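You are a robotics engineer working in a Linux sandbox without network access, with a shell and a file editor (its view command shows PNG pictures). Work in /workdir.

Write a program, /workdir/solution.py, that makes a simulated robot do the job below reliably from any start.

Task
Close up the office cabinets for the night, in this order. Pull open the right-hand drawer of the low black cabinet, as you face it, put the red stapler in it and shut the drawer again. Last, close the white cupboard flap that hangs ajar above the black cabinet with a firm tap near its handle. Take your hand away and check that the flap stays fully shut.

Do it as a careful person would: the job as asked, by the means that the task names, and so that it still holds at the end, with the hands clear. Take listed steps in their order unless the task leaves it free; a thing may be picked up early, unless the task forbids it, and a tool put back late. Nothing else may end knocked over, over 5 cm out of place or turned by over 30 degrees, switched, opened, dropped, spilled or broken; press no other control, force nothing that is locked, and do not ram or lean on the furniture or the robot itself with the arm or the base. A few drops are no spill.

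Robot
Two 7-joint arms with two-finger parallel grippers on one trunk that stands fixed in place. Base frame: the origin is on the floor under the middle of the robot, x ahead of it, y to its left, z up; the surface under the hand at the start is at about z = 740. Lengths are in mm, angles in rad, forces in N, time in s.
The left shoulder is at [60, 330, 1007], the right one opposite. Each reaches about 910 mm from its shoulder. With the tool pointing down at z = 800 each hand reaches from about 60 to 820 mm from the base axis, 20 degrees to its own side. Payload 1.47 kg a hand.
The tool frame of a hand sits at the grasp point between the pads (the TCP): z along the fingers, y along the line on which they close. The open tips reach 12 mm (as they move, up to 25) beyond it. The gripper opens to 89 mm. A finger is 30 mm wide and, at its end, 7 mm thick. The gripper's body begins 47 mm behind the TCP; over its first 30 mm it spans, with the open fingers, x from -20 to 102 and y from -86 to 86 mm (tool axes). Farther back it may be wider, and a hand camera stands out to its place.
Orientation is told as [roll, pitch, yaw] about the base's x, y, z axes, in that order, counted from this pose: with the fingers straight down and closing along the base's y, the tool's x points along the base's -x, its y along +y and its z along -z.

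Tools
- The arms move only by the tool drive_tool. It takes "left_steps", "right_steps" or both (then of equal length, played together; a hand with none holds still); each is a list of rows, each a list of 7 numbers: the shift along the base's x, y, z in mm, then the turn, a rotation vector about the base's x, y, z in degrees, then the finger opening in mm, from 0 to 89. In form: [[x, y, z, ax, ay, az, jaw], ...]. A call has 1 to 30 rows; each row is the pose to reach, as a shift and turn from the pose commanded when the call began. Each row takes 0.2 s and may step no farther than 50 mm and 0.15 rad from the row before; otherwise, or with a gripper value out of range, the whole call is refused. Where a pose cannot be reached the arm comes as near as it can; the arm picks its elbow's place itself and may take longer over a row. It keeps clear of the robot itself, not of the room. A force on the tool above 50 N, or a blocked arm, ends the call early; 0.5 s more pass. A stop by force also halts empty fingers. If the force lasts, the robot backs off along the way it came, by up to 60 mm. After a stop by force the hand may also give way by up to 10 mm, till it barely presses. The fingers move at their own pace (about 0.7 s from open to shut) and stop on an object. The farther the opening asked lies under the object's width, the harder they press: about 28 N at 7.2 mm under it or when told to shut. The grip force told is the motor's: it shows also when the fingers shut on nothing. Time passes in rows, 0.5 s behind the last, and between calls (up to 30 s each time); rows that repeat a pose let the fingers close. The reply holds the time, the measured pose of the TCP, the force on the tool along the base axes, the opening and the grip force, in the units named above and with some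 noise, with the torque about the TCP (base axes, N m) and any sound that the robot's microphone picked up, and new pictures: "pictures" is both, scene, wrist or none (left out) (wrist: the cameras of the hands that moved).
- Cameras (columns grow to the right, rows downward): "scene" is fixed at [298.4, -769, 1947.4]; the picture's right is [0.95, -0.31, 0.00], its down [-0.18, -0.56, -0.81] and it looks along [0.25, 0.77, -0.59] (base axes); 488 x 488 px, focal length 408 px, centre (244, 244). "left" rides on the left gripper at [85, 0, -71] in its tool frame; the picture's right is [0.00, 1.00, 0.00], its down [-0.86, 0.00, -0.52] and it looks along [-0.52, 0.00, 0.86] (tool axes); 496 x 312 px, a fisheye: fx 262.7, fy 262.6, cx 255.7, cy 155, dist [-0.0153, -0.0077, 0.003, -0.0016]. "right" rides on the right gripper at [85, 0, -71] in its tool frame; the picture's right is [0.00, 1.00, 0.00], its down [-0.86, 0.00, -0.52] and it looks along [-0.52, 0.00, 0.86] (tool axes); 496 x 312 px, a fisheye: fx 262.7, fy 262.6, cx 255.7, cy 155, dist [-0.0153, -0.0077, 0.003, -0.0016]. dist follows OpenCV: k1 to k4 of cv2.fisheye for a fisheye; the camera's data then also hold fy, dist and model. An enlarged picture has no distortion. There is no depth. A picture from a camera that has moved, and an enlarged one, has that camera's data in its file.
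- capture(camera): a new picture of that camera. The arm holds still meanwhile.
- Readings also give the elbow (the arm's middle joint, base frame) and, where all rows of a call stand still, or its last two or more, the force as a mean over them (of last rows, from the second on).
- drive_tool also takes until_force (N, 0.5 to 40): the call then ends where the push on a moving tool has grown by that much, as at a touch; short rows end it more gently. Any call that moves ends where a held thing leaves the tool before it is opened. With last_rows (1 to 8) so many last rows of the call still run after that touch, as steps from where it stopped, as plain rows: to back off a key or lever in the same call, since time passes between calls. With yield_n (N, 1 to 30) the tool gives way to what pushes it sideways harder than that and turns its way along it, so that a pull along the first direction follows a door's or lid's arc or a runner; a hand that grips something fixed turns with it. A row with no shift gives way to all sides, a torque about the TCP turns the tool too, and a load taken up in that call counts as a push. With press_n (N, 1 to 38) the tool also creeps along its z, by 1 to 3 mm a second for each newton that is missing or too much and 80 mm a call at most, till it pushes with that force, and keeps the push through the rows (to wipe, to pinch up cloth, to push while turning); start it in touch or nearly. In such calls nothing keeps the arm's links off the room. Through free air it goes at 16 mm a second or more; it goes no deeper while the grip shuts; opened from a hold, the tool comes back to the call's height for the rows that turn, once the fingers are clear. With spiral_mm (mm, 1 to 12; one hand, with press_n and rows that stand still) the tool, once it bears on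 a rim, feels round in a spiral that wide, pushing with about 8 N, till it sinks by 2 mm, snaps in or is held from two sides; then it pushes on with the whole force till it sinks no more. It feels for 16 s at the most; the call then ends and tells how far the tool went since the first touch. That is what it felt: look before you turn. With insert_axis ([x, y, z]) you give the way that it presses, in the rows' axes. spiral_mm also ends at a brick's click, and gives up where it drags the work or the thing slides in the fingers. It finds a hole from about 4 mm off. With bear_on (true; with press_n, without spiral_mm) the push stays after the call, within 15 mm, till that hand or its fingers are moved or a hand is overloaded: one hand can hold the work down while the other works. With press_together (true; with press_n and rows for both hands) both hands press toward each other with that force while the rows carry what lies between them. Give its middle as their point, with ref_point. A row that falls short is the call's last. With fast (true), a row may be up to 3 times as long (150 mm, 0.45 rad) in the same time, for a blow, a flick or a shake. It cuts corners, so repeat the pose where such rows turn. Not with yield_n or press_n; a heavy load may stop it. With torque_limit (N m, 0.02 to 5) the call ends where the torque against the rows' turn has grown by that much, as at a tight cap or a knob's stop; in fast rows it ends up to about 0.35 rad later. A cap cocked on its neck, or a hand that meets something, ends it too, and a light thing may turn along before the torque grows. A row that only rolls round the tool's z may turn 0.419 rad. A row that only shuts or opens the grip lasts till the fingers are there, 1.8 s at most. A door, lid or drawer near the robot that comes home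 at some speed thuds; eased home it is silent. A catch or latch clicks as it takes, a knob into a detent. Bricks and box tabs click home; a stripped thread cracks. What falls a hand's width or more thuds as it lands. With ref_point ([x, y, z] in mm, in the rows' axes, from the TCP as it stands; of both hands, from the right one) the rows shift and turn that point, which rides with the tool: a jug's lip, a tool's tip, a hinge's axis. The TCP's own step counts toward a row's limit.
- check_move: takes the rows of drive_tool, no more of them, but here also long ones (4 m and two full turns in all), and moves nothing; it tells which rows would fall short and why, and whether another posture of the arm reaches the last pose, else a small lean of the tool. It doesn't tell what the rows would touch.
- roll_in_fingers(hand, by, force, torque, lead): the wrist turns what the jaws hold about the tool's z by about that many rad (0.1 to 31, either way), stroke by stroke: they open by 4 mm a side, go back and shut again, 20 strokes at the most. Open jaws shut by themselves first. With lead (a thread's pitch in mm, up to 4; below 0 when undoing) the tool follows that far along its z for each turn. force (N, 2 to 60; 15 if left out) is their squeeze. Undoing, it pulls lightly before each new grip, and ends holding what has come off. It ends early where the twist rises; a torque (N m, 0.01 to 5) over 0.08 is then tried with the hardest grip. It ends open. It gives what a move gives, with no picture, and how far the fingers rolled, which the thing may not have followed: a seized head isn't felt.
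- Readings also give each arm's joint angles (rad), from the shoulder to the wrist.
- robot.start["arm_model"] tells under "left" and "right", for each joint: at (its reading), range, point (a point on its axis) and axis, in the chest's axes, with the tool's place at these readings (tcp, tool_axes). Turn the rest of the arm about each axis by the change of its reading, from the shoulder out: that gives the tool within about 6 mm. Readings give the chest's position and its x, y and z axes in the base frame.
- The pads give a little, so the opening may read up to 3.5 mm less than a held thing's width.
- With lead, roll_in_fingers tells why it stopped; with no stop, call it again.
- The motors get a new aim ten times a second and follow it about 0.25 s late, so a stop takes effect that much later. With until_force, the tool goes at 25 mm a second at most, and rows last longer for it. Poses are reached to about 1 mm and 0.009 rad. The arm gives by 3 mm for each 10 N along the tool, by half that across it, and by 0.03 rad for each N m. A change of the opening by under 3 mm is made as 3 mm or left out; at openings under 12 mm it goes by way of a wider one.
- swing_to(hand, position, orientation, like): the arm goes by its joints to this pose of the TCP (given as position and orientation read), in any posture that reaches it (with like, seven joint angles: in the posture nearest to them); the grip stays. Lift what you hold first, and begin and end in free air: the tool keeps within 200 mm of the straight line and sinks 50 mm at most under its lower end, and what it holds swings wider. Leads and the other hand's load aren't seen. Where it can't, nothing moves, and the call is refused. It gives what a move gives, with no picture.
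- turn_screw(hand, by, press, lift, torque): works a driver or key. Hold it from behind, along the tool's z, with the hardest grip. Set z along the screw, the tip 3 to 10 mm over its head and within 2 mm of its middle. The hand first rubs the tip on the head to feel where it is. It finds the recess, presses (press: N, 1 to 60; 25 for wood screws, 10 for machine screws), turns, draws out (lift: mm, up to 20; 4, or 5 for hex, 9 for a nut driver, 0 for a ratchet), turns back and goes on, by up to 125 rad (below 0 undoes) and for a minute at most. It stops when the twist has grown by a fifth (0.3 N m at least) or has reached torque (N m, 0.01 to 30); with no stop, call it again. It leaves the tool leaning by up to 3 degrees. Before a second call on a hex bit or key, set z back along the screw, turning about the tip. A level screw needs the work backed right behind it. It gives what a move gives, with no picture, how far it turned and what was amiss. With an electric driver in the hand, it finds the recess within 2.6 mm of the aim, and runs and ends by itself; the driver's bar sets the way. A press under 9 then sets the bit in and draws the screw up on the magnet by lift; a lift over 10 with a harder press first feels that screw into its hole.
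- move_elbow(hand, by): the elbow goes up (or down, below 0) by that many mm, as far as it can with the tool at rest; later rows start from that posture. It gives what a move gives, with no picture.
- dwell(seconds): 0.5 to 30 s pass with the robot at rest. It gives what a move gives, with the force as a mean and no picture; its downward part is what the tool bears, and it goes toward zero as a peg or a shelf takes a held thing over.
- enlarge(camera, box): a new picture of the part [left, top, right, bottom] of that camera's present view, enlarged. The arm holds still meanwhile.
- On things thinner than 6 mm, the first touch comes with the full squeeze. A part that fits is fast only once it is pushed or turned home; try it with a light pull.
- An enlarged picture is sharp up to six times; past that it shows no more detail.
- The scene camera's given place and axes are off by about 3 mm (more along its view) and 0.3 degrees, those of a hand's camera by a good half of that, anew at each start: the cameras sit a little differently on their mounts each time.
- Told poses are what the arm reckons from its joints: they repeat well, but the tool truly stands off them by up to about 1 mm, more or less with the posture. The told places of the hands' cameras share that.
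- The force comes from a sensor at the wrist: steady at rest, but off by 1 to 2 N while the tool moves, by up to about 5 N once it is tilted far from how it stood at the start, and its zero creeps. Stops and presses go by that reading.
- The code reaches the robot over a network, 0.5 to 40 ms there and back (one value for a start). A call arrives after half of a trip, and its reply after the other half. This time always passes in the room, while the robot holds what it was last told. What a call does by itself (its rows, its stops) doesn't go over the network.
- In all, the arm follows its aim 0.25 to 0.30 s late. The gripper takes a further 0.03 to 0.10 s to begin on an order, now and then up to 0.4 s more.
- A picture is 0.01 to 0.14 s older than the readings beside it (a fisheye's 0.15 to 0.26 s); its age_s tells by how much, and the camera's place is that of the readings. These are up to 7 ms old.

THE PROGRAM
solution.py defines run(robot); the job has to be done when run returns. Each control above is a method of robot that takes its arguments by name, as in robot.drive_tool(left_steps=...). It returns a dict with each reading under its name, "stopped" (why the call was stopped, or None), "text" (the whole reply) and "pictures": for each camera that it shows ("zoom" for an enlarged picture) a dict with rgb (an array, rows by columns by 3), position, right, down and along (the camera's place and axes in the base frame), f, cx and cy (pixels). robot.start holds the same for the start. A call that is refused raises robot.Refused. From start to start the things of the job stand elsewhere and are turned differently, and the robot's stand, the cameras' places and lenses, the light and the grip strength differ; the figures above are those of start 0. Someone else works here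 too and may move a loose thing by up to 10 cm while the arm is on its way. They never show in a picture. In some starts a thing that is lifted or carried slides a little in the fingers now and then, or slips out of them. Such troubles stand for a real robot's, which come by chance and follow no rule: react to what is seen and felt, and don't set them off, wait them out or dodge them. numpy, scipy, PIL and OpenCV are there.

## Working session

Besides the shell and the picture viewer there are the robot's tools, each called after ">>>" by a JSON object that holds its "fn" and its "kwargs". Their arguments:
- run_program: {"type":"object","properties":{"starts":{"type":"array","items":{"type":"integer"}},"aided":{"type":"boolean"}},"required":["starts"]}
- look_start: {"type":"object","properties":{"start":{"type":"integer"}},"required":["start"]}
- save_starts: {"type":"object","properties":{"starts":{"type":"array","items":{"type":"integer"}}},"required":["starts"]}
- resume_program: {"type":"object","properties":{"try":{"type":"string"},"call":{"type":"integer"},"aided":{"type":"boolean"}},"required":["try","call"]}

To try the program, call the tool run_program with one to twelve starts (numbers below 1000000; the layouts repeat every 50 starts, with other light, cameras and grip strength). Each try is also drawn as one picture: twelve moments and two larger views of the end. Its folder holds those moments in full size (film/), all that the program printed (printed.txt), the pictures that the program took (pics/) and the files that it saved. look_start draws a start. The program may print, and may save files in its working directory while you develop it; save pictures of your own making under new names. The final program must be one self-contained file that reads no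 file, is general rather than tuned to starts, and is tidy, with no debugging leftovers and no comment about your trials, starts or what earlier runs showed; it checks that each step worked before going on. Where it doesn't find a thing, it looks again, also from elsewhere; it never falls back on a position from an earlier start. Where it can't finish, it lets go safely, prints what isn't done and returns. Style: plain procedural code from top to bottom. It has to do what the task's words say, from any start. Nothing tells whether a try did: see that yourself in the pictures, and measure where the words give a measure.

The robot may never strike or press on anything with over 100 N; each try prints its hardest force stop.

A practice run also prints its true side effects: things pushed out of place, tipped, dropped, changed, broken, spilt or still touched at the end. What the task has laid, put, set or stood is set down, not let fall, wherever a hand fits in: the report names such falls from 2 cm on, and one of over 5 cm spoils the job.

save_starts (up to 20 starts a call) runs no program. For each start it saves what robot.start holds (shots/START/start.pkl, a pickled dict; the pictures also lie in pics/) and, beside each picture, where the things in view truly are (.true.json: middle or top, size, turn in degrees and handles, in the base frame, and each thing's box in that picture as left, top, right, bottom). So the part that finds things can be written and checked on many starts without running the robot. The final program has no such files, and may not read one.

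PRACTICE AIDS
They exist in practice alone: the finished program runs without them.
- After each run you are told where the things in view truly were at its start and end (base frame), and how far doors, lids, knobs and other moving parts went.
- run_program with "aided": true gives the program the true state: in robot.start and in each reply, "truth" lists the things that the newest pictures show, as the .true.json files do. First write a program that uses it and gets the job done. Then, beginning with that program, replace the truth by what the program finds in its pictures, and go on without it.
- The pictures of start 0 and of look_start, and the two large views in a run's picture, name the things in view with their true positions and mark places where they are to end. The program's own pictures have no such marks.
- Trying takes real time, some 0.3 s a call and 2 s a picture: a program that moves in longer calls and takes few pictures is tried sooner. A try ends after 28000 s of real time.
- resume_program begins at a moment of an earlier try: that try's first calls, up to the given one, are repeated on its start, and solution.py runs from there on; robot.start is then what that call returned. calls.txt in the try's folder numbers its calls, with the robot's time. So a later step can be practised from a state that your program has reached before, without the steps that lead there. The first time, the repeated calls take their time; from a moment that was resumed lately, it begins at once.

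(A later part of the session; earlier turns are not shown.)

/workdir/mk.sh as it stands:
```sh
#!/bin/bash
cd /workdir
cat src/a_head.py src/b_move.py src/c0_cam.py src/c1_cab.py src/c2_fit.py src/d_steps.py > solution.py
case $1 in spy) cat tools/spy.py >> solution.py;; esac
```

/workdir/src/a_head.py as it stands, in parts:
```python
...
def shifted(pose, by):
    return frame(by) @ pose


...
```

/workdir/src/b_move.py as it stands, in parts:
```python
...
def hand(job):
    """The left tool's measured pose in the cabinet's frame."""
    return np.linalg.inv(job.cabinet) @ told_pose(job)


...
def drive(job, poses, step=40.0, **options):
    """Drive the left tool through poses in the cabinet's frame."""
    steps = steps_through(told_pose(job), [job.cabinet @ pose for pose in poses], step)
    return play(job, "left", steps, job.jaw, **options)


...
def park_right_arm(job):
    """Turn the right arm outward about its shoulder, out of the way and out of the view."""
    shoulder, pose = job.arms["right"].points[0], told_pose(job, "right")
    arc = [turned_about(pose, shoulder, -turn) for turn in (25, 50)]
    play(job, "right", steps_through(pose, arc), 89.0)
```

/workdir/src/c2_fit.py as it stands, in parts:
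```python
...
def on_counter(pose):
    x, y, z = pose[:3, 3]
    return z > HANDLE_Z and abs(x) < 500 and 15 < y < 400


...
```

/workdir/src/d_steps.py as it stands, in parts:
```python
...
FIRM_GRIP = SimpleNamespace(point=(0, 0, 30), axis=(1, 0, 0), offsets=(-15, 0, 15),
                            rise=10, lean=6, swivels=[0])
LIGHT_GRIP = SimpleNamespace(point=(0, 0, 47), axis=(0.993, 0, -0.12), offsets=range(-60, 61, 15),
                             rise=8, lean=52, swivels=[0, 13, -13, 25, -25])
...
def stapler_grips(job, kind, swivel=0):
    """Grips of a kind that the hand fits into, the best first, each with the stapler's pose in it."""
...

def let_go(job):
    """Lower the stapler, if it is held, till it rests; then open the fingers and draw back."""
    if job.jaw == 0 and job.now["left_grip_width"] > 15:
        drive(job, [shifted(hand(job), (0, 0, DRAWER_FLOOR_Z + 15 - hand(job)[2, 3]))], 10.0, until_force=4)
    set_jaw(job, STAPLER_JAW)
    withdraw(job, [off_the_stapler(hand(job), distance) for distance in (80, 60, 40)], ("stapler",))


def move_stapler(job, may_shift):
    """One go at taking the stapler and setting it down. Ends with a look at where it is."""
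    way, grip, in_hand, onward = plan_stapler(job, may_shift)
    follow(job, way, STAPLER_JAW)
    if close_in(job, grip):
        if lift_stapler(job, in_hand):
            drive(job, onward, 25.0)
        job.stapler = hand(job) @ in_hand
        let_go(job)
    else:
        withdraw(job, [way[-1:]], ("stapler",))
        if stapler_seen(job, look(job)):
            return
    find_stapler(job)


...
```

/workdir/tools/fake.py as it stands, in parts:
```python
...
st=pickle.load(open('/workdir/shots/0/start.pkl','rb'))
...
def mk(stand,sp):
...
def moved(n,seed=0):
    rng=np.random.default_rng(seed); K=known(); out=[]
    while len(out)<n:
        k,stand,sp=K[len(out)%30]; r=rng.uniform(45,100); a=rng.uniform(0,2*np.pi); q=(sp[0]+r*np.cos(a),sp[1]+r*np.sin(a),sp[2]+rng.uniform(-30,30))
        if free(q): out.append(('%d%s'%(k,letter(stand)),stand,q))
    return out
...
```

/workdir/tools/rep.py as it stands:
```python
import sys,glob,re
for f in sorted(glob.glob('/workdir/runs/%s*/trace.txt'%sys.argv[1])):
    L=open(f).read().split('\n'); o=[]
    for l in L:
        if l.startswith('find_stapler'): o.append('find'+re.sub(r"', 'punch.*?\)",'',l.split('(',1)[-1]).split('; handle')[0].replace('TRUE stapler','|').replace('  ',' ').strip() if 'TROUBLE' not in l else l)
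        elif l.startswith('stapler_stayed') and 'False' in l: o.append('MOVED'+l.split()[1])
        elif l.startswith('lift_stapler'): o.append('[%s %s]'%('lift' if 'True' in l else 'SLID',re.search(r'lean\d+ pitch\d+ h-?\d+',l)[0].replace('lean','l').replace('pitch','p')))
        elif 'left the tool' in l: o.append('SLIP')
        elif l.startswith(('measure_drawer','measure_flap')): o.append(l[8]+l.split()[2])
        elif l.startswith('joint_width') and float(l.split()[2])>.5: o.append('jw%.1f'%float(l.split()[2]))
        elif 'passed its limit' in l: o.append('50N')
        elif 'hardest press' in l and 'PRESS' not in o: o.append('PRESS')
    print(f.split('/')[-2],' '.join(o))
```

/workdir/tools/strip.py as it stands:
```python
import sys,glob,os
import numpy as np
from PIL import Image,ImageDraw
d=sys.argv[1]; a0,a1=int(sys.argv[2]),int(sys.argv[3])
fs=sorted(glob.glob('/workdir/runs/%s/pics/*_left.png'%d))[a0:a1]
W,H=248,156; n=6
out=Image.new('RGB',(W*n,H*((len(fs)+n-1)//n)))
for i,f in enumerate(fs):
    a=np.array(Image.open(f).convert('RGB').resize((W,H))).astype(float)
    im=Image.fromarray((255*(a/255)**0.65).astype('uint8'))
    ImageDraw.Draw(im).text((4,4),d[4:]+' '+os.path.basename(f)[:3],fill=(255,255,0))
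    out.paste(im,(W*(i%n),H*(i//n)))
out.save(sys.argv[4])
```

>>> {"fn": "run_program", "kwargs": {"starts": [83,81,100,101,102,103,104,105,106,107,108,109]}}

```text
start 83: the program ran to its end; ended at 122 s after 63 calls; force stops 0; side effects: none; picture: runs/033_start83/film.png
truly, at the start (base frame, mm): right base drawer middle [438.0, 734.0, 841.0], slid to 0.0 (shut 0.0, open 374.0); stapler middle [474.0, 644.0, 971.0], turned 75.0 degrees; right cupboard flap middle [234.0, 688.0, 1580.0], turned to 20.0 degrees (shut 0.0, open 85.0); hole punch lever middle [274.0, 680.0, 1013.0], turned to -0.0 degrees (shut 0.0, open 16.0); stapler arm middle [474.0, 645.0, 996.0], turned to -0.0 degrees (shut 0.0, open 9.0)
truly, at the end (base frame, mm): right base drawer middle [438.0, 734.0, 841.0], slid to 0.0 (shut 0.0, open 374.0); right cupboard flap middle [234.0, 759.0, 1571.0], turned to 0.0 degrees (shut 0.0, open 85.0)
truly, parts that move: right base drawer slides from 0 (shut) to 374 (open) mm: 0 at the start, 0 to 299.5 on the way, 0 at the end; right cupboard flap turns from 0 (shut) to 85 (open) degrees: 20 at the start, 0 to 20 on the way, 0 at the end; hole punch lever turns from 0 (shut) to 16 (open) degrees: -0 at the start, -0 to -0 on the way, -0 at the end; stapler arm turns from 0 (shut) to 9 (open) degrees: -0 at the start, -0 to -0 on the way, -0 at the end; middle base drawer slides from 0 (shut) to 374 (open) mm: 0 at the start, 0 to 0 on the way, 0 at the end; right base door turns from 0 (shut) to 100 (open) degrees: 0 at the start, 0 to 0 on the way, 0 at the end
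Done: the stapler is in the shut drawer, and the flap stays shut.

start 81: the program ran to its end; ended at 154 s after 96 calls; force stops 0; side effects: none; picture: runs/033_start81/film.png
truly, at the start (base frame, mm): right base drawer middle [438.0, 684.0, 841.0], slid to 0.0 (shut 0.0, open 374.0); stapler middle [457.0, 623.0, 971.0], turned 82.0 degrees; right cupboard flap middle [234.0, 638.0, 1580.0], turned to 20.0 degrees (shut 0.0, open 85.0); hole punch lever middle [274.0, 630.0, 1013.0], turned to -0.0 degrees (shut 0.0, open 16.0); stapler arm middle [457.0, 624.0, 996.0], turned to -0.0 degrees (shut 0.0, open 9.0); hole punch middle [270.0, 640.0, 974.0], turned 20.0 degrees; sealed deionised water bottle middle [630.0, 630.0, 1110.0], turned -30.0 degrees
truly, at the end (base frame, mm): right base drawer middle [438.0, 684.0, 841.0], slid to 0.0 (shut 0.0, open 374.0); right cupboard flap middle [234.0, 709.0, 1571.0], turned to -0.0 degrees (shut 0.0, open 85.0)
truly, parts that move: right base drawer slides from 0 (shut) to 374 (open) mm: 0 at the start, 0 to 298.2 on the way, 0 at the end; right cupboard flap turns from 0 (shut) to 85 (open) degrees: 20 at the start, -0 to 20 on the way, -0 at the end; hole punch lever turns from 0 (shut) to 16 (open) degrees: -0 at the start, -0 to -0 on the way, -0 at the end; stapler arm turns from 0 (shut) to 9 (open) degrees: -0 at the start, -0 to 1.5 on the way, -0 at the end; middle base drawer slides from 0 (shut) to 374 (open) mm: 0 at the start, 0 to 0 on the way, 0 at the end; right base door turns from 0 (shut) to 100 (open) degrees: 0 at the start, 0 to 0 on the way, 0 at the end
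Done: the stapler is in the shut drawer, and the flap stays shut.

start 100: the program ran to its end; ended at 126 s after 69 calls; force stops 0; side effects: none; picture: runs/033_start100/film.png
truly, at the start (base frame, mm): right base drawer middle [864.0, 174.0, 841.0], slid to 0.0 (shut 0.0, open 374.0); stapler middle [824.0, 18.0, 971.0], turned 133.0 degrees; right cupboard flap middle [687.0, 285.0, 1580.0], turned to 20.0 degrees (shut 0.0, open 85.0); price list middle [544.0, 375.0, 959.0], turned 39.0 degrees; colour meter middle [442.0, -397.0, 855.0], turned -105.0 degrees; service log middle [283.0, 636.0, 961.0], turned 45.0 degrees; hole punch lever middle [710.0, 252.0, 1013.0], turned to -0.0 degrees (shut 0.0, open 16.0)
truly, at the end (base frame, mm): right base drawer middle [864.0, 174.0, 841.0], slid to 0.0 (shut 0.0, open 374.0); right cupboard flap middle [737.0, 336.0, 1571.0], turned to 0.0 degrees (shut 0.0, open 85.0); mains cable spool middle [417.0, -785.0, 925.0], turned -135.0 degrees
truly, parts that move: right base drawer slides from 0 (shut) to 374 (open) mm: 0 at the start, 0 to 296.7 on the way, 0 at the end; right cupboard flap turns from 0 (shut) to 85 (open) degrees: 20 at the start, 0 to 20 on the way, 0 at the end; hole punch lever turns from 0 (shut) to 16 (open) degrees: -0 at the start, -0 to -0 on the way, -0 at the end; stapler arm turns from 0 (shut) to 9 (open) degrees: -0 at the start, -0 to 0.2 on the way, -0 at the end; middle base drawer slides from 0 (shut) to 374 (open) mm: 0 at the start, 0 to 0 on the way, 0 at the end; right base door turns from 0 (shut) to 100 (open) degrees: 0 at the start, 0 to 0 on the way, 0 at the end
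Done: the stapler is in the shut drawer, and the flap stays shut.

start 101: the program ran to its end; ended at 117 s after 62 calls; force stops 0; side effects: none; picture: runs/033_start101/film.png
truly, at the start (base frame, mm): right base drawer middle [899.0, 138.0, 841.0], slid to 0.0 (shut 0.0, open 374.0); stapler middle [831.0, 66.0, 971.0], turned -25.0 degrees; right cupboard flap middle [722.0, 250.0, 1580.0], turned to 20.0 degrees (shut 0.0, open 85.0); price list middle [580.0, 339.0, 959.0], turned 39.0 degrees; service log middle [318.0, 601.0, 961.0], turned 45.0 degrees; colour meter middle [477.0, -432.0, 855.0], turned -105.0 degrees
truly, at the end (base frame, mm): right base drawer middle [899.0, 138.0, 841.0], slid to -0.0 (shut 0.0, open 374.0); right cupboard flap middle [773.0, 300.0, 1571.0], turned to 0.0 degrees (shut 0.0, open 85.0)
truly, parts that move: right base drawer slides from 0 (shut) to 374 (open) mm: 0 at the start, 0 to 295.9 on the way, -0 at the end; right cupboard flap turns from 0 (shut) to 85 (open) degrees: 20 at the start, 0 to 20 on the way, 0 at the end; stapler arm turns from 0 (shut) to 9 (open) degrees: -0 at the start, -0 to -0 on the way, -0 at the end; hole punch lever turns from 0 (shut) to 16 (open) degrees: -0 at the start, -0 to -0 on the way, -0 at the end; middle base drawer slides from 0 (shut) to 374 (open) mm: 0 at the start, 0 to 0 on the way, 0 at the end; right base door turns from 0 (shut) to 100 (open) degrees: 0 at the start, 0 to 0 on the way, 0 at the end
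Done: the stapler is in the shut drawer, and the flap stays shut.

start 102: the program ran to its end; ended at 148 s after 85 calls; force stops 0; side effects: none; picture: runs/033_start102/film.png
truly, at the start (base frame, mm): right base drawer middle [864.0, 174.0, 841.0], slid to 0.0 (shut 0.0, open 374.0); stapler middle [850.0, 146.0, 971.0], turned -47.0 degrees; right cupboard flap middle [687.0, 285.0, 1580.0], turned to 20.0 degrees (shut 0.0, open 85.0); price list middle [544.0, 375.0, 959.0], turned 39.0 degrees; colour meter middle [442.0, -397.0, 855.0], turned -105.0 degrees; service log middle [283.0, 636.0, 961.0], turned 45.0 degrees; hole punch lever middle [710.0, 252.0, 1013.0], turned to -0.0 degrees (shut 0.0, open 16.0)
truly, at the end (base frame, mm): right base drawer middle [864.0, 174.0, 841.0], slid to 0.0 (shut 0.0, open 374.0); right cupboard flap middle [737.0, 336.0, 1571.0], turned to 0.0 degrees (shut 0.0, open 85.0); mains cable spool middle [417.0, -785.0, 925.0], turned -135.0 degrees
truly, parts that move: right base drawer slides from 0 (shut) to 374 (open) mm: 0 at the start, 0 to 298.2 on the way, 0 at the end; right cupboard flap turns from 0 (shut) to 85 (open) degrees: 20 at the start, 0 to 20 on the way, 0 at the end; hole punch lever turns from 0 (shut) to 16 (open) degrees: -0 at the start, -0 to -0 on the way, -0 at the end; stapler arm turns from 0 (shut) to 9 (open) degrees: -0 at the start, -0 to 1.1 on the way, -0 at the end; middle base drawer slides from 0 (shut) to 374 (open) mm: 0 at the start, 0 to 0 on the way, 0 at the end; right base door turns from 0 (shut) to 100 (open) degrees: 0 at the start, 0 to 0 on the way, 0 at the end
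Done: the stapler is in the shut drawer, and the flap stays shut.

start 103: the program ran to its end; ended at 144 s after 88 calls; force stops 0; side effects: none; picture: runs/033_start103/film.png
truly, at the start (base frame, mm): right base drawer middle [899.0, 138.0, 841.0], slid to 0.0 (shut 0.0, open 374.0); stapler middle [882.0, 43.0, 971.0], turned 168.0 degrees; right cupboard flap middle [722.0, 250.0, 1580.0], turned to 20.0 degrees (shut 0.0, open 85.0); price list middle [580.0, 339.0, 959.0], turned 39.0 degrees; service log middle [318.0, 601.0, 961.0], turned 45.0 degrees; colour meter middle [477.0, -432.0, 855.0], turned -105.0 degrees
truly, at the end (base frame, mm): right base drawer middle [899.0, 138.0, 841.0], slid to 0.0 (shut 0.0, open 374.0); right cupboard flap middle [773.0, 300.0, 1571.0], turned to 0.0 degrees (shut 0.0, open 85.0)
truly, parts that move: right base drawer slides from 0 (shut) to 374 (open) mm: 0 at the start, 0 to 295.8 on the way, 0 at the end; right cupboard flap turns from 0 (shut) to 85 (open) degrees: 20 at the start, 0 to 20 on the way, 0 at the end; hole punch lever turns from 0 (shut) to 16 (open) degrees: -0 at the start, -0 to -0 on the way, -0 at the end; stapler arm turns from 0 (shut) to 9 (open) degrees: -0 at the start, -0 to 0.1 on the way, -0 at the end; middle base drawer slides from 0 (shut) to 374 (open) mm: 0 at the start, 0 to 0 on the way, 0 at the end; right base door turns from 0 (shut) to 100 (open) degrees: 0 at the start, 0 to 0 on the way, 0 at the end
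Done: the stapler is in the shut drawer, and the flap stays shut.

start 104: the program ran to its end; ended at 132 s after 70 calls; force stops 0; side effects: none; picture: runs/033_start104/film.png
truly, at the start (base frame, mm): right base drawer middle [828.0, 138.0, 841.0], slid to 0.0 (shut 0.0, open 374.0); stapler middle [730.0, 37.0, 971.0], turned -41.0 degrees; right cupboard flap middle [652.0, 250.0, 1580.0], turned to 20.0 degrees (shut 0.0, open 85.0); price list middle [509.0, 339.0, 959.0], turned 39.0 degrees; service log middle [247.0, 601.0, 961.0], turned 45.0 degrees; colour meter middle [407.0, -432.0, 855.0], turned -105.0 degrees; grants binder middle [594.0, 608.0, 1112.0], turned -45.0 degrees; leases binder middle [547.0, 655.0, 1112.0], turned -45.0 degrees; hole punch lever middle [674.0, 217.0, 1013.0], turned to -0.0 degrees (shut 0.0, open 16.0); travel binder middle [501.0, 701.0, 1112.0], turned -45.0 degrees; middle base drawer middle [516.0, 451.0, 841.0], slid to 0.0 (shut 0.0, open 374.0)
truly, at the end (base frame, mm): right base drawer middle [828.0, 138.0, 841.0], slid to 0.0 (shut 0.0, open 374.0); right cupboard flap middle [702.0, 300.0, 1571.0], turned to 0.0 degrees (shut 0.0, open 85.0); colour meter middle [407.0, -432.0, 855.0], turned -105.0 degrees; mains cable spool middle [382.0, -820.0, 925.0], turned -135.0 degrees
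truly, parts that move: right base drawer slides from 0 (shut) to 374 (open) mm: 0 at the start, 0 to 297 on the way, 0 at the end; right cupboard flap turns from 0 (shut) to 85 (open) degrees: 20 at the start, 0 to 20 on the way, 0 at the end; hole punch lever turns from 0 (shut) to 16 (open) degrees: -0 at the start, -0 to -0 on the way, -0 at the end; middle base drawer slides from 0 (shut) to 374 (open) mm: 0 at the start, 0 to 0 on the way, 0 at the end; stapler arm turns from 0 (shut) to 9 (open) degrees: -0 at the start, -0 to -0 on the way, -0 at the end; right base door turns from 0 (shut) to 100 (open) degrees: 0 at the start, 0 to 0 on the way, 0 at the end
Done: the stapler is in the shut drawer, and the flap stays shut.

start 105: the program ran to its end; ended at 143 s after 77 calls; force stops 0; side effects: none; picture: runs/033_start105/film.png
truly, at the start (base frame, mm): right base drawer middle [438.0, 734.0, 841.0], slid to 0.0 (shut 0.0, open 374.0); stapler middle [439.0, 661.0, 971.0], turned -11.0 degrees; right cupboard flap middle [234.0, 688.0, 1580.0], turned to 20.0 degrees (shut 0.0, open 85.0); hole punch lever middle [274.0, 680.0, 1013.0], turned to -0.0 degrees (shut 0.0, open 16.0); stapler arm middle [440.0, 661.0, 996.0], turned to -0.0 degrees (shut 0.0, open 9.0)
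truly, at the end (base frame, mm): right base drawer middle [438.0, 734.0, 841.0], slid to -0.0 (shut 0.0, open 374.0); right cupboard flap middle [234.0, 759.0, 1571.0], turned to -0.0 degrees (shut 0.0, open 85.0)
truly, parts that move: right base drawer slides from 0 (shut) to 374 (open) mm: 0 at the start, 0 to 298.1 on the way, -0 at the end; right cupboard flap turns from 0 (shut) to 85 (open) degrees: 20 at the start, -0 to 20 on the way, -0 at the end; hole punch lever turns from 0 (shut) to 16 (open) degrees: -0 at the start, -0 to -0 on the way, -0 at the end; stapler arm turns from 0 (shut) to 9 (open) degrees: -0 at the start, -0 to 0.1 on the way, -0 at the end; middle base drawer slides from 0 (shut) to 374 (open) mm: 0 at the start, 0 to 0 on the way, 0 at the end; right base door turns from 0 (shut) to 100 (open) degrees: 0 at the start, 0 to 0 on the way, 0 at the end
Done: the stapler is in the shut drawer, and the flap stays shut.

start 106: the program ran to its end; ended at 120 s after 64 calls; force stops 0; side effects: none; picture: runs/033_start106/film.png
truly, at the start (base frame, mm): right base drawer middle [864.0, 174.0, 841.0], slid to 0.0 (shut 0.0, open 374.0); stapler middle [843.0, 143.0, 971.0], turned 14.0 degrees; right cupboard flap middle [687.0, 285.0, 1580.0], turned to 20.0 degrees (shut 0.0, open 85.0); price list middle [544.0, 375.0, 959.0], turned 39.0 degrees; colour meter middle [442.0, -397.0, 855.0], turned -105.0 degrees; service log middle [283.0, 636.0, 961.0], turned 45.0 degrees; hole punch lever middle [710.0, 252.0, 1013.0], turned to -0.0 degrees (shut 0.0, open 16.0)
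truly, at the end (base frame, mm): right base drawer middle [864.0, 174.0, 841.0], slid to 0.0 (shut 0.0, open 374.0); right cupboard flap middle [737.0, 336.0, 1571.0], turned to 0.0 degrees (shut 0.0, open 85.0); mains cable spool middle [417.0, -785.0, 925.0], turned -135.0 degrees
truly, parts that move: right base drawer slides from 0 (shut) to 374 (open) mm: 0 at the start, 0 to 296.1 on the way, 0 at the end; right cupboard flap turns from 0 (shut) to 85 (open) degrees: 20 at the start, 0 to 20 on the way, 0 at the end; hole punch lever turns from 0 (shut) to 16 (open) degrees: -0 at the start, -0 to -0 on the way, -0 at the end; stapler arm turns from 0 (shut) to 9 (open) degrees: -0 at the start, -0 to 0.4 on the way, -0 at the end; middle base drawer slides from 0 (shut) to 374 (open) mm: 0 at the start, 0 to 0 on the way, 0 at the end; right base door turns from 0 (shut) to 100 (open) degrees: 0 at the start, 0 to 0 on the way, 0 at the end
Done: the stapler is in the shut drawer, and the flap stays shut.

start 107: the program ran to its end; ended at 92 s after 52 calls; force stops 0; side effects: none; picture: runs/033_start107/film.png
truly, at the start (base frame, mm): right base drawer middle [899.0, 138.0, 841.0], slid to 0.0 (shut 0.0, open 374.0); stapler middle [851.0, 21.0, 971.0], turned 68.0 degrees; right cupboard flap middle [722.0, 250.0, 1580.0], turned to 20.0 degrees (shut 0.0, open 85.0); price list middle [580.0, 339.0, 959.0], turned 39.0 degrees; service log middle [318.0, 601.0, 961.0], turned 45.0 degrees; colour meter middle [477.0, -432.0, 855.0], turned -105.0 degrees
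truly, at the end (base frame, mm): right base drawer middle [690.0, -71.0, 841.0], slid to 296.2 (shut 0.0, open 374.0); stapler middle [942.0, -2.0, 971.0], turned 42.0 degrees; inside of the right base drawer top [735.0, -26.0, 812.0], turned -45.0 degrees; right cupboard flap middle [722.0, 250.0, 1580.0], turned to 20.0 degrees (shut 0.0, open 85.0); hole punch lever middle [745.0, 217.0, 1013.0], turned to -0.0 degrees (shut 0.0, open 16.0); hole punch middle [750.0, 226.0, 974.0], turned -25.0 degrees; stapler arm middle [943.0, -1.0, 996.0], turned to -0.0 degrees (shut 0.0, open 9.0); sealed deionised water bottle middle [997.0, -35.0, 1110.0], turned -75.0 degrees; price list middle [580.0, 339.0, 959.0], turned 39.0 degrees
truly, parts that move: right base drawer slides from 0 (shut) to 374 (open) mm: 0 at the start, 0 to 296.2 on the way, 296.2 at the end; right cupboard flap turns from 0 (shut) to 85 (open) degrees: 20 at the start, 20 to 20 on the way, 20 at the end; stapler arm turns from 0 (shut) to 9 (open) degrees: -0 at the start, -0 to 3.7 on the way, -0 at the end; hole punch lever turns from 0 (shut) to 16 (open) degrees: -0 at the start, -0 to -0 on the way, -0 at the end; middle base drawer slides from 0 (shut) to 374 (open) mm: 0 at the start, 0 to 0 on the way, 0 at the end; right base door turns from 0 (shut) to 100 (open) degrees: 0 at the start, 0 to 0 on the way, 0 at the end
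Stopped: the stapler is out of reach. Not done: put the stapler in the drawer, shut the drawer, tap the flap shut.

start 108: the program ran to its end; ended at 120 s after 64 calls; force stops 1, the hardest at 50 N; side effects: none; picture: runs/033_start108/film.png
truly, at the start (base frame, mm): right base drawer middle [864.0, 174.0, 841.0], slid to 0.0 (shut 0.0, open 374.0); stapler middle [822.0, 45.0, 971.0], turned -176.0 degrees; right cupboard flap middle [687.0, 285.0, 1580.0], turned to 20.0 degrees (shut 0.0, open 85.0); price list middle [544.0, 375.0, 959.0], turned 39.0 degrees; colour meter middle [442.0, -397.0, 855.0], turned -105.0 degrees; service log middle [283.0, 636.0, 961.0], turned 45.0 degrees; hole punch lever middle [710.0, 252.0, 1013.0], turned to -0.0 degrees (shut 0.0, open 16.0)
truly, at the end (base frame, mm): right base drawer middle [864.0, 174.0, 841.0], slid to -0.0 (shut 0.0, open 374.0); right cupboard flap middle [737.0, 336.0, 1571.0], turned to 0.0 degrees (shut 0.0, open 85.0); mains cable spool middle [417.0, -785.0, 925.0], turned -135.0 degrees
truly, parts that move: right base drawer slides from 0 (shut) to 374 (open) mm: 0 at the start, 0 to 296.5 on the way, -0 at the end; right cupboard flap turns from 0 (shut) to 85 (open) degrees: 20 at the start, 0 to 20 on the way, 0 at the end; hole punch lever turns from 0 (shut) to 16 (open) degrees: -0 at the start, -0 to -0 on the way, -0 at the end; stapler arm turns from 0 (shut) to 9 (open) degrees: -0 at the start, -0 to 0.6 on the way, -0 at the end; middle base drawer slides from 0 (shut) to 374 (open) mm: 0 at the start, 0 to 0 on the way, 0 at the end; right base door turns from 0 (shut) to 100 (open) degrees: 0 at the start, 0 to 0 on the way, 0 at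 the end
Done: the stapler is in the shut drawer, and the flap stays shut.

start 109: the program ran to its end; ended at 146 s after 86 calls; force stops 0; side effects: none; picture: runs/033_start109/film.png
truly, at the start (base frame, mm): right base drawer middle [864.0, 174.0, 841.0], slid to 0.0 (shut 0.0, open 374.0); stapler middle [870.0, 132.0, 971.0], turned 133.0 degrees; right cupboard flap middle [687.0, 285.0, 1580.0], turned to 20.0 degrees (shut 0.0, open 85.0); price list middle [544.0, 375.0, 959.0], turned 39.0 degrees; colour meter middle [442.0, -397.0, 855.0], turned -105.0 degrees; service log middle [283.0, 636.0, 961.0], turned 45.0 degrees; hole punch lever middle [710.0, 252.0, 1013.0], turned to -0.0 degrees (shut 0.0, open 16.0)
truly, at the end (base frame, mm): right base drawer middle [864.0, 174.0, 841.0], slid to 0.0 (shut 0.0, open 374.0); right cupboard flap middle [737.0, 336.0, 1571.0], turned to 0.0 degrees (shut 0.0, open 85.0); mains cable spool middle [417.0, -785.0, 925.0], turned -135.0 degrees
truly, parts that move: right base drawer slides from 0 (shut) to 374 (open) mm: 0 at the start, 0 to 297.1 on the way, 0 at the end; right cupboard flap turns from 0 (shut) to 85 (open) degrees: 20 at the start, 0 to 20 on the way, 0 at the end; hole punch lever turns from 0 (shut) to 16 (open) degrees: -0 at the start, -0 to -0 on the way, -0 at the end; stapler arm turns from 0 (shut) to 9 (open) degrees: -0 at the start, -0 to 0.6 on the way, -0 at the end; middle base drawer slides from 0 (shut) to 374 (open) mm: 0 at the start, 0 to 0 on the way, 0 at the end; right base door turns from 0 (shut) to 100 (open) degrees: 0 at the start, 0 to 0 on the way, 0 at the end
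Done: the stapler is in the shut drawer, and the flap stays shut.
```

```bash
cd /workdir && ./mk.sh; python3 tools/rep.py 033; sed -n 12,70p runs/033_start107/trace.txt | cut -c1-250; python3 tools/strip.py 033_start107 3 20 tmp/a.png
```

```text
033_start100 d296.1 find'[ 82. 68. 955.] h176 r0 [lift l4 p54 h39] find'[ -2. -104. 812.] h176 r0 d0.1 f18.75 f0.5 jw2.4 f0.0
033_start101 d295.4 find'[ 1. 106. 955.] h20 r0 [lift l3 p54 h38] find'[  1. -108. 812.] h20 r0 d0.4 f20.25 jw2.4 f0.0
033_start102 d297.7 find'[ 8. 176. 955.] h-1 r0 [lift l17 p54 h53] find'[-15. 76. 955.] h26 r0 [lift l0 p72 h31] find'[ -2. -108. 812.] h25 r0 d0.2 f19.5 jw3.0 f0.0
033_start103 d294.9 find'[ 51. 127. 955.] h-147 r0 [lift l3 p38 h52] find'[ 20. 76. 955.] h-156 r0 [lift l0 p54 h40] find'[  1. -103. 812.] h-156 r0 d0.0 f19.75 jw2.8 f0.0
033_start104 d297.4 find'[ 2. 65. 955.] h3 r0 [lift l1 p72 h31] find'[ -0. -109. 812.] h4 r0 d0.3 f19.0 jw0.6 f0.5 jw3.2 f0.0
033_start105 d297.7 find'[ -0. 132. 955.] h-10 r0 MOVED#4 find'[ 93. 105. 955.] h-12 r0 [lift l4 p54 h38] find'[ -1. -106. 812.] h-12 r0 d0.0 f19.25 jw2.8 f0.0
033_start106 d295.4 find'[ 7. 166. 955.] h59 r0 [lift l2 p54 h39] find'[  2. -106. 812.] h44 r0 d0.1 f19.0 jw2.7 f0.0
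033_start107 d294.5 find'[ 48. 89. 955.] h114 r0 MOVED#4 MOVED#9 [SLID l47 p23 h46] find'[126. 136. 955.] h86 r0
033_start108 d296.2 find'[ 58. 86. 955.] h-131 r0 [lift l3 p53 h40] find'[  2. -110. 812.] h-131 r0 d0.0 f19.0 50N jw3.0 f0.0
033_start109 d298.4 find'[ 35. 184. 955.] h177 r0 [lift l19 p48 h52] find'[-14. 80. 955.] h-155 r0 [lift l0 p72 h30] find'[ -2. -108. 812.] h-155 r0 d0.1 f19.25 jw2.5 f0.0
033_start81 d297.5 find'[ 18. 143. 955.] h82 r0 MOVED#4 [lift l6 p62 h53] find'[ 20. 72. 955.] h29 r0 [lift l0 p72 h30] find'[ -2. -106. 812.] h29 r0 d0.3 f19.75 jw2.5 f0.0
033_start83 d299.8 find'[ 35. 116. 955.] h76 r0 [lift l1 p72 h30] find'[ -3. -107. 812.] h76 r0 d0.4 f20.5 jw2.3 f0.0
measure_drawer #1  294.5 
   play l t43 n6 [ -89. -102. 1190.] miss 2 F [-1.  -1.1  0.5] T [-0.03 -0.05 -0.03] w 88.3 q [ 1.1  0.1 -0.4  1.7 -1.   0.7  1.2]   
   play l t43 n1 [ -91.  -98. 1190.] miss 2 F [-1.1 -0.2  0. ] T [-0.05 -0.08 -0.08] w 88.3 q [ 1.1  0.1 -0.4  1.7 -1.   0.6  1.3]   
stapler_seen #2 True [ 48.  89. 955.] h114 r0 
find_stapler #2  ('[ 48.  89. 955.] h114 r0', 'punch', '[-168.  161.  955.] h20 r0') 
   play l t50 n14 [ -11.   74. 1092.] miss 0 F [-1.2 -0.1  0.3] T [-0.07 -0.08 -0.01] w 79.7 q [ 0.2  0.6  0.2  1.1  0.   0.7 -1.6]   
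stapler_stayed #3 True [ 50.  92. 955.] h113 r0 
   play l t53 n2 [  15.   83. 1043.] miss 0 F [-0.8 -0.1  0.2] T [-0.06 -0.06 -0.01] w 79.7 q [ 0.2  0.8  0.2  1.  -0.   0.6 -1.6] {'until_force': 4}  
stapler_stayed #4 False [ 50.  92. 955.] h113 r0 
   play l t56 n2 [ -11.   73. 1091.] miss 2 F [-1.3 -0.5 -0.4] T [-0.08 -0.17  0.03] w 79.7 q [ 0.2  0.6  0.3  1.1  0.   0.7 -1.6]   
stapler_seen #5 True [120. 129. 955.] h79 r0 
   play l t63 n19 [  41.   23. 1068.] miss 1 F [-1.2 -0.6  1. ] T [-0.01  0.05 -0.04] w 79.7 q [ 1.1  0.9 -0.9  1.3  0.9  0.1  0.7]   
stapler_stayed #6 True [118. 128. 955.] h79 r0 
   play l t67 n2 [  64.   42. 1030.] miss 1 F [-1.9 -0.9  0.1] T [-0.04 -0.1  -0.04] w 79.7 q [ 1.   1.  -0.8  1.2  0.9  0.   0.7] {'until_force': 4}  
stapler_stayed #7 True [117. 129. 955.] h78 r0 
   play l t70 n2 [  97.   66. 1014.] miss 1 F [-1.4 -0.6 -0.1] T [-0.04 -0.1  -0.06] w 79.7 q [ 0.8  1.2 -0.8  0.8  0.8  0.2  0.9] {'until_force': 4}  
stapler_stayed #8 True [119. 131. 955.] h78 r0 
   play l t73 n3 [  97.   65. 1012.] miss 1 F [-1.8 -0.9  0.2] T [-0.03  0.03  0.  ] w 32.3 q [ 0.8  1.2 -0.9  0.8  0.8  0.2  0.9]   
stapler_stayed #9 False [141. 118. 954.] h53 r-0 
lift_stapler #9 False (array([168,  11, 274, 237]), array([168,  10, 279, 235]), 32.3, 27.2, 'lean47 pitch23 h46') 
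   play l t75 n19 [  98.   63. 1007.] miss 180 F [-2.5 -2.1  1.5] T [-0.05 -0.05 -0.02] w 23.7 q [ 0.8  1.2 -0.8  0.8  0.8  0.1  0.9] {'until_force': 4} stopped in row 2 (left hand): the force on the tool changed by as much as was asked; the commande
   play l t77 n3 [  98.   65. 1006.] miss 2 F [-1.3 -0.2  0. ] T [-0.05 -0.07 -0.08] w 79.9 q [ 0.8  1.2 -0.8  0.8  0.8  0.2  0.9]   
   play l t79 n4 [  36.   26. 1059.] miss 1 F [-1.5 -0.7  0.1] T [-0.03 -0.08 -0.04] w 79.9 q [ 1.   0.9 -0.7  1.3  0.9 -0.   0.6]   
   play l t81 n7 [ -90. -100. 1191.] miss 1 F [-1.1 -0.2 -0.1] T [-0.07 -0.09 -0.09] w 88.8 q [ 2.   0.7 -1.7  1.8  0.4  0.4  0.4]   
   play l t84 n1 [ -89. -100. 1189.] miss 1 F [-1.4 -0.   0. ] T [-0.07 -0.08 -0.12] w 88.8 q [ 1.1  0.1 -0.5  1.7 -1.   0.7  1.2]   
stapler_seen #10 True [126. 136. 955.] h86 r0 
find_stapler #10  ('[126. 136. 955.] h86 r0', 'punch', '[-167.  161.  955.] h20 r0') 
   play l t90 n3 [ -89. -100. 1189.] miss 0 F [-1.6 -0.2 -0.2] T [-0.08 -0.12 -0.13] w 79.9 q [ 1.1  0.1 -0.5  1.7 -1.   0.7  1.2]   
   play l t91 n4 [-139. -149. 1252.] miss 1 F [-1.1 -0.2 -0.4] T [-0.06 -0.12 -0.09] w 79.9 q [ 1.2 -0.1 -0.4  1.7 -1.   0.9  1.2]   
   play l t92 n3 [ -89. -100. 1190.] miss 1 F [-1.2  0.1  0.2] T [-0.07 -0.05 -0.11] w 88.8 q [ 1.1  0.1 -0.4  1.7 -1.   0.7  1.2]   
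```

View /workdir/tmp/a.png

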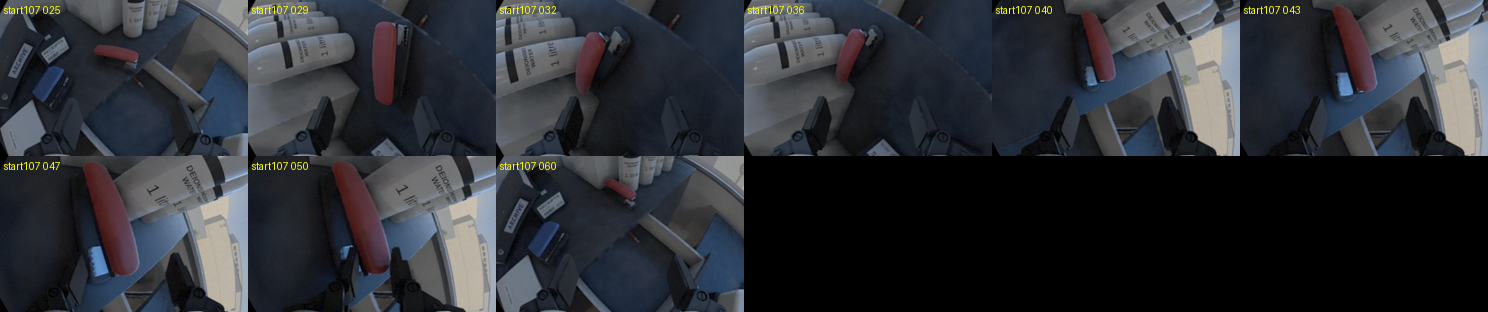

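```bash
cd /workdir && cat tools/fake.py; grep -n '"left\|left_' src/*.py | cut -c1-170
```

```text
# kinematic stand-in for the robot, to test the planning offline
import sys,pickle,time,os,numpy as np
from multiprocessing import Pool
for f in('a_head','b_move','c0_cam','c1_cab','c2_fit','d_steps'): exec(open('/workdir/src/%s.py'%f).read())
np.set_printoptions(precision=2,suppress=True,linewidth=170)
STANDS={'A':((718,28),-45),'B':((754,-7),-45),'C':((683,-7),-45),'D':((438,528),0),'E':((438,478),0)}
st=pickle.load(open('/workdir/shots/0/start.pkl','rb'))
def heading_of(pose): return np.degrees(np.arctan2(pose[1, 0], pose[0, 0]))
def setq(job,side,q):
    a=job.arms[side]; T=joint_moves(a.axes,a.points,q)[-1]@a.tool
    job.now={**job.now,side+'_joint angles':q,side+'_position':T[:3,3],side+'_orientation':Rotation.from_matrix(T[:3,:3]@TOOL_AT_ZERO).as_euler('xyz'),'stopped':None}
def play(job,side,steps,jaw,**o):
    q=joints_now(job,side); W=job.W
    global JOINT_MARGIN,LEAST_ELBOW_BEND
    keep=JOINT_MARGIN,LEAST_ELBOW_BEND; JOINT_MARGIN,LEAST_ELBOW_BEND=0,0.5
    stopped=None
    try:
      for s in steps_through(told_pose(job,side),steps,25 if 'until_force' not in o else 4):
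        if side=='left':
            h=np.linalg.inv(job.cabinet)@s
            if W.held is not None and 'until_force' in o:
                P=h@W.held; z=carry(P,(0,0,25))[2]-(25 if P[2,2]>.5 else 19)
                if z<(DRAWER_FLOOR_Z if P[1,3]<15 else COUNTER_Z): stopped='touch'; break
            if W.bar and h[1,3]>0: stopped='touch'; break
        q=next_posture(job.arms[side],q,s)
        if q is None: raise Trouble('FAKE: fell short')
        setq(job,side,q)
    finally: JOINT_MARGIN,LEAST_ELBOW_BEND=keep
    if side=='left':
        h=hand(job); w=jaw
        if o.get('fast'): W.flap=0
        if W.held is not None: W.stapler=h@W.held
        if W.bar: W.out=max(0,-h[1,3]-8)
        if jaw>0:
            if W.held is not None: W.stapler=frame((*W.stapler[:2,3],0),heading_of(W.stapler))@frame((0,0,DRAWER_FLOOR_Z if W.stapler[1,3]<15 else COUNTER_Z))@frame((0,0,resting(W.roll)[2,3]))@shifted(resting(W.roll),-resting(W.roll)[:3,3])
            W.held=None; W.bar=False
        elif abs(h[2,3]-HANDLE_Z)<10 and abs(h[1,3]+W.out)<20 and W.held is None: W.bar=True; w=11
        elif W.held is not None or np.linalg.norm(h[:3,3]-carry(W.stapler,(0,0,40)))<85:
            if W.held is None: W.grips.append((side,h,W.stapler))
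            W.held=np.linalg.inv(h)@W.stapler; w=36
        job.now[side+'_grip_width']=w; W.qs.append(q)
    return stopped
def go(job,p):
    for _ in pictures_from(job,p): return
    raise Trouble('no way to view')
def look(job): return None
def red_extent(p): return np.zeros(4)
def stapler_seen(job,p): job.stapler=job.W.stapler; return True
def find_stapler(job): go_to_overview(job); job.stapler=job.W.stapler
def stapler_stayed(job,p,tolerance=0): job.stapler=job.W.stapler; return True
def measure_drawer(job): go(job,shifted(OVERVIEW,(0,-job.drawer_out*0.7,0))); job.drawer_out=job.W.out
def measure_flap(job): go(job,FLAP_VIEW); job.flap_angle=job.W.flap
def mk(stand,sp):
    (x,y),a=stand; roll=sp[3] if len(sp)>3 else 0
    job=SimpleNamespace(now=dict(st),side='left',arms={h:upright_arm(st,h) for h in('left','right')},cabinet=frame((x,y,0),a),drawer_out=0,flap_angle=20,punch=frame((-168,162,955),20),stapler=frame((sp[0],sp[1],955),sp[2])@resting(roll),jaw=89.,posture=None,robot=SimpleNamespace())
    job.robot.dwell=lambda seconds: job.now
    job.robot.Refused=KeyError
    def swing_to(hand,position,orientation,like): setq(job,'left',np.array(like)); return job.now
    job.robot.swing_to=swing_to
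    job.W=SimpleNamespace(held=None,bar=False,out=0,flap=20,stapler=job.stapler,grips=[],qs=[],roll=roll)
    return job
def describe(job):
    return ['l%.0f p%.0f x%.0f h%.0f s%.0f'%(np.degrees(np.arcsin(abs(h[2,1]))),np.degrees(np.arcsin(-h[2,2])),(np.linalg.inv(P)@h)[0,3],h[2,3]-955,np.degrees(np.arcsin(abs(h[:3,1]@P[:3,0])))) for s,h,P in job.W.grips]
def one(arg):
    name,stand,sp=arg; job=mk(stand,sp); t=time.time()
    try:
        park_right_arm(job); go_to_overview(job); open_drawer(job); put_stapler_away(job); shut_drawer(job); tap_flap_shut(job); r='ok'
    except Trouble as e: r=str(e)
    return name,tuple(np.round(sp).astype(int).tolist()),r,round(time.time()-t),describe(job)
def only_stapler(arg):
    name,stand,sp=arg; job=mk(stand,sp); t=time.time()
    try:
        park_right_arm(job); go_to_overview(job); job.drawer_out=job.W.out=296; put_stapler_away(job); r='ok'
    except Trouble as e: r=str(e)
    return name,tuple(np.round(sp).astype(int).tolist()),r,round(time.time()-t),describe(job)
def known():
    import json,glob
    out=[]
    for k in range(30):
        T=[t for f in glob.glob('/workdir/shots/%d/**/*scene*.true.json'%k,recursive=True) for t in json.load(open(f))['things']]
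        dr=[t for t in T if t['name']=='right base drawer'][0]; s=[t for t in T if t['name']=='stapler'][0]
        n=np.array(dr['axis']); o=np.array(dr['handles'][0]); a=np.degrees(np.arctan2(n[0],-n[1]))
        p=np.linalg.inv(frame((o[0],o[1],0),a))@frame(s['centre'],s['yaw'])
        out.append((k,((o[0],o[1]),a),(p[0,3],p[1,3],heading_of(p))))
    return out
def letter(stand): return min(STANDS,key=lambda k:np.hypot(*np.subtract(STANDS[k][0],stand[0])))
def free(sp,margin=8):
    job=mk(STANDS['A'],sp); R=room_boxes(job)
    B=packed([R[k] for k in('punch','wall','archive','papers')]+[(frame((192,153,955)),(-25,25,-25,25,0,300))])
    pts=carry(job.stapler,[(x,y,10) for x in np.linspace(-75,75,11) for y in(-19,19)])
    return gap(B,pts,np.zeros(len(pts)))>margin and pts[:,1].min()>15 and np.hypot(*(pts[:,:2]-(192,153)).T).min()>35+margin
def moved(n,seed=0):
    rng=np.random.default_rng(seed); K=known(); out=[]
    while len(out)<n:
        k,stand,sp=K[len(out)%30]; r=rng.uniform(45,100); a=rng.uniform(0,2*np.pi); q=(sp[0]+r*np.cos(a),sp[1]+r*np.sin(a),sp[2]+rng.uniform(-30,30))
        if free(q): out.append(('%d%s'%(k,letter(stand)),stand,q))
    return out
def fallen(n,seed=0):
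    rng=np.random.default_rng(seed); K=known(); out=[]
    while len(out)<n:
        k,stand,sp=K[len(out)%30]; f=rng.uniform(0,1); q=(sp[0]*(.6+.4*f)+rng.normal(0,12),45+(sp[1]-45)*f+rng.normal(0,12),sp[2]+rng.uniform(-15,15),rng.choice([90,-90]))
        if free(q,0): out.append(('%d%s'%(k,letter(stand)),stand,q))
    return out
if __name__=='__main__':
    mode=sys.argv[1]; n=int(sys.argv[2]) if len(sys.argv)>2 else 30
    f,L={'known':lambda:(one,known()),'moved':lambda:(only_stapler,moved(n)),'fallen':lambda:(only_stapler,fallen(n))}[mode]()
    with Pool() as P: R=P.map(f,L,1)
    for r in R:
        if r[2]!='ok' or len(r[4])>2 or (mode!='fallen' and int(r[4][-1].split()[3][1:])>43) or len(sys.argv)>3: print(r)
    print(mode,sum(r[2]=='ok' for r in R),'of',len(R),'max time',max(r[3] for r in R),'grips',np.bincount([len(r[4]) for r in R]))
src/a_head.py:262:    arm, boxes = job.arms["left"], obstacles(job, without)
src/b_move.py:10:def told_pose(job, side="left"):
src/b_move.py:22:def joints_now(job, side="left"):
src/b_move.py:43:    return play(job, "left", steps, job.jaw, **options)
src/b_move.py:49:    play(job, "left", [told_pose(job)] * 3, job.jaw, **options)
src/b_move.py:50:    return job.now["left_grip_width"]
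src/b_move.py:126:    swing = (body_balls(job.arms["left"], between, job.jaw) for between in np.linspace(joints, job.posture, 20))
src/b_move.py:129:            job.now = job.robot.swing_to(hand="left", position=list(job.now["left_position"]),
src/b_move.py:130:                                         orientation=list(job.now["left_orientation"]),
src/c0_cam.py:14:    return job.robot.capture(camera="left")["pictures"]["left"]
src/d_steps.py:79:    offset = wrist[:3, 3] - job.arms["left"].points[0]
src/d_steps.py:89:    x, y, _ = point - carry(np.linalg.inv(job.cabinet), job.arms["left"].points[0])
src/d_steps.py:212:    return slide < 8 and abs(job.now["left_grip_width"] - width) < 2
src/d_steps.py:217:    if job.jaw == 0 and job.now["left_grip_width"] > 15:
src/d_steps.py:280:        if play(job, "left", [*stroke, stroke[-1], *stroke[-2::-1], ready], 0.0, fast=True):
src/d_steps.py:297:    arms = {side: upright_arm(robot.start, side) for side in ("left", "right")}
```

```bash
cd /workdir && cat > tmp/cls.py <<'E'
import sys; sys.argv=['x']
src=open('/workdir/tools/fake.py').read().split("if __name__")[0]; exec(src)
import collections
def cls(job):
    if any(stapler_grips(job,FIRM_GRIP)): return 'firm',None
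    for sw in LIGHT_GRIP.swivels:
        for g,h in stapler_grips(job,LIGHT_GRIP,sw):
            l=np.degrees(np.arcsin(abs(g[2,1]))); x=(np.linalg.inv(h)@g)[0,3]
            return ('swivel' if sw else 'light' if abs(x)<48 and l<40 else 'edge'),(round(l),round(x),sw)
    return 'none',None
def one(arg):
    name,stand,sp=arg; job=mk(stand,sp); park_right_arm(job); job.drawer_out=296
    a=cls(job)
    if a[0] in('firm','light'): return name,sp,a,('-',None)
    other=dict(job.arms); job.arms={'left':other['right'],'right':other['left']}; job.now['right_joint angles']=st['left_joint angles']
    return name,sp,a,cls(job)
with Pool() as P: R=P.map(one,moved(900,1),4)
print(collections.Counter((r[2][0],r[3][0]) for r in R))
print(collections.Counter((r[0][-1],r[2][0]) for r in R))
for r in R:
    if r[2][0] in('swivel','none'): print(r[0],np.round(r[1]).astype(int).tolist(),r[2],r[3])
E
OMP_NUM_THREADS=1 python3 tmp/cls.py | head -70
```

```text
Counter({('firm', '-'): 466, ('light', '-'): 336, ('edge', 'none'): 37, ('edge', 'edge'): 27, ('edge', 'light'): 11, ('edge', 'swivel'): 7, ('swivel', 'none'): 5, ('none', 'edge'): 4, ('swivel', 'edge'): 3, ('none', 'none'): 2, ('swivel', 'swivel'): 1, ('swivel', 'light'): 1})
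Counter({('A', 'light'): 200, ('A', 'firm'): 172, ('D', 'firm'): 143, ('B', 'light'): 99, ('C', 'firm'): 82, ('A', 'edge'): 45, ('B', 'firm'): 44, ('E', 'firm'): 25, ('C', 'light'): 25, ('B', 'edge'): 24, ('C', 'edge'): 13, ('B', 'swivel'): 7, ('D', 'light'): 7, ('B', 'none'): 6, ('E', 'light'): 5, ('A', 'swivel'): 3})
7B [97, 116, 134] ('swivel', (50, 36, 13)) ('swivel', (51, -52, -25))
7B [128, 123, 93] ('none', None) ('edge', (24, -52, 0))
7B [73, 169, 140] ('swivel', (52, 48, 13)) ('none', None)
21B [50, 168, -56] ('swivel', (51, 4, -25)) ('none', None)
7B [114, 121, 128] ('none', None) ('none', None)
10A [78, 207, 112] ('swivel', (52, -11, 25)) ('none', None)
7B [103, 106, 111] ('none', None) ('edge', (38, -52, 0))
12A [139, 94, 113] ('swivel', (52, 33, 25)) ('light', (33, -37, 0))
7B [74, 127, 115] ('swivel', (48, 5, 25)) ('edge', (47, -51, 0))
7B [71, 146, 108] ('swivel', (51, -41, 25)) ('edge', (47, -53, 0))
7B [46, 175, 125] ('swivel', (50, -11, 13)) ('none', None)
21B [86, 121, -49] ('swivel', (48, -51, 25)) ('edge', (51, 48, 0))
7B [126, 134, 104] ('none', None) ('edge', (46, -68, 0))
7B [95, 150, 126] ('none', None) ('none', None)
7B [128, 134, 97] ('none', None) ('edge', (34, -69, 0))
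18A [23, 264, 50] ('swivel', (29, -68, 13)) ('none', None)
```

```bash
cd /workdir && rm -rf tmp/src_bak3 && cp -r src tmp/src_bak3 && python3 - <<'E'
p='src/d_steps.py'; s=open(p).read()
s=s.replace('''def let_go(job):
    """Lower the stapler, if it is held, till it rests; then open the fingers and draw back."""
    if job.jaw == 0 and job.now["left_grip_width"] > 15:
''','''def holding(job):
    return job.jaw == 0 and job.now["left_grip_width"] > 15


def let_go(job):
    """Lower the stapler, if it is held, till it rests; then open the fingers and draw back."""
    if holding(job):
''')
s=s.replace('''            drive(job, onward, 25.0)
        job.stapler''','''            drive(job, onward, 25.0)
        elif holding(job) and on_counter(onward[-1] @ in_hand):
            # A hold that may not bear the stapler will still do to slide it along the counter.
            drive(job, [shifted(onward[-1], (0, 0, hand(job)[2, 3] - onward[-1][2, 3]))], until_force=8)
        job.stapler''')
open(p,'w').write(s)
E
cat tools/resume.py; sed -n 24,44p runs/033_start107/calls.txt | tr '\n' ';'
```

```text
def resumed(robot,run,index,jaw):
    d=pickle.load(open('/workdir/runs/%s/data.pkl'%run,'rb'))[index]
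    return SimpleNamespace(robot=robot,now=robot.start,arms=pickle.load(open('/workdir/tmp/arms.pkl','rb')),jaw=jaw,posture=None,cabinet=d['cabinet'],drawer_out=d['out'],flap_angle=20.,stapler=d['stapler'],punch=frame((-168,162,955),20))
def inhand(job,tag=''):
    r=job.robot.capture(camera='left'); T={t['name']:t for t in r['truth']}; DATA.append(dict(tag=tag,pic=r['pictures']['left'],truth=r['truth'],cabinet=job.cabinet,now={k:v for k,v in job.now.items() if k not in('pictures','arm_model')}))
    t=T.get('stapler'); print(tag,'t%.1f'%job.now['t'],'w',job.now['left_grip_width'],'gf',job.now['left_gripper_force'],t and (carry(np.linalg.inv(told_pose(job)),t['centre']).round(1),t['tilt']),(job.now['stopped'] or '')[:60])
def run(robot):
    try: experiment(robot)
    finally: pickle.dump(DATA,open('data.pkl','wb'))
24 53.4 s drive_tool;25 54.4 s dwell;26 54.4 s capture;27 55.5 s drive_tool;28 56.5 s dwell;29 56.5 s capture;30 63.2 s drive_tool;31 64.2 s dwell;32 64.2 s capture;33 66.8 s drive_tool;34 67.8 s dwell;35 67.8 s capture;36 70.2 s drive_tool;37 71.2 s dwell;38 71.2 s capture;39 72.9 s drive_tool;40 73.9 s dwell;41 73.9 s capture;42 75.3 s drive_tool;43 77.1 s drive_tool;44 78.6 s drive_tool;
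```

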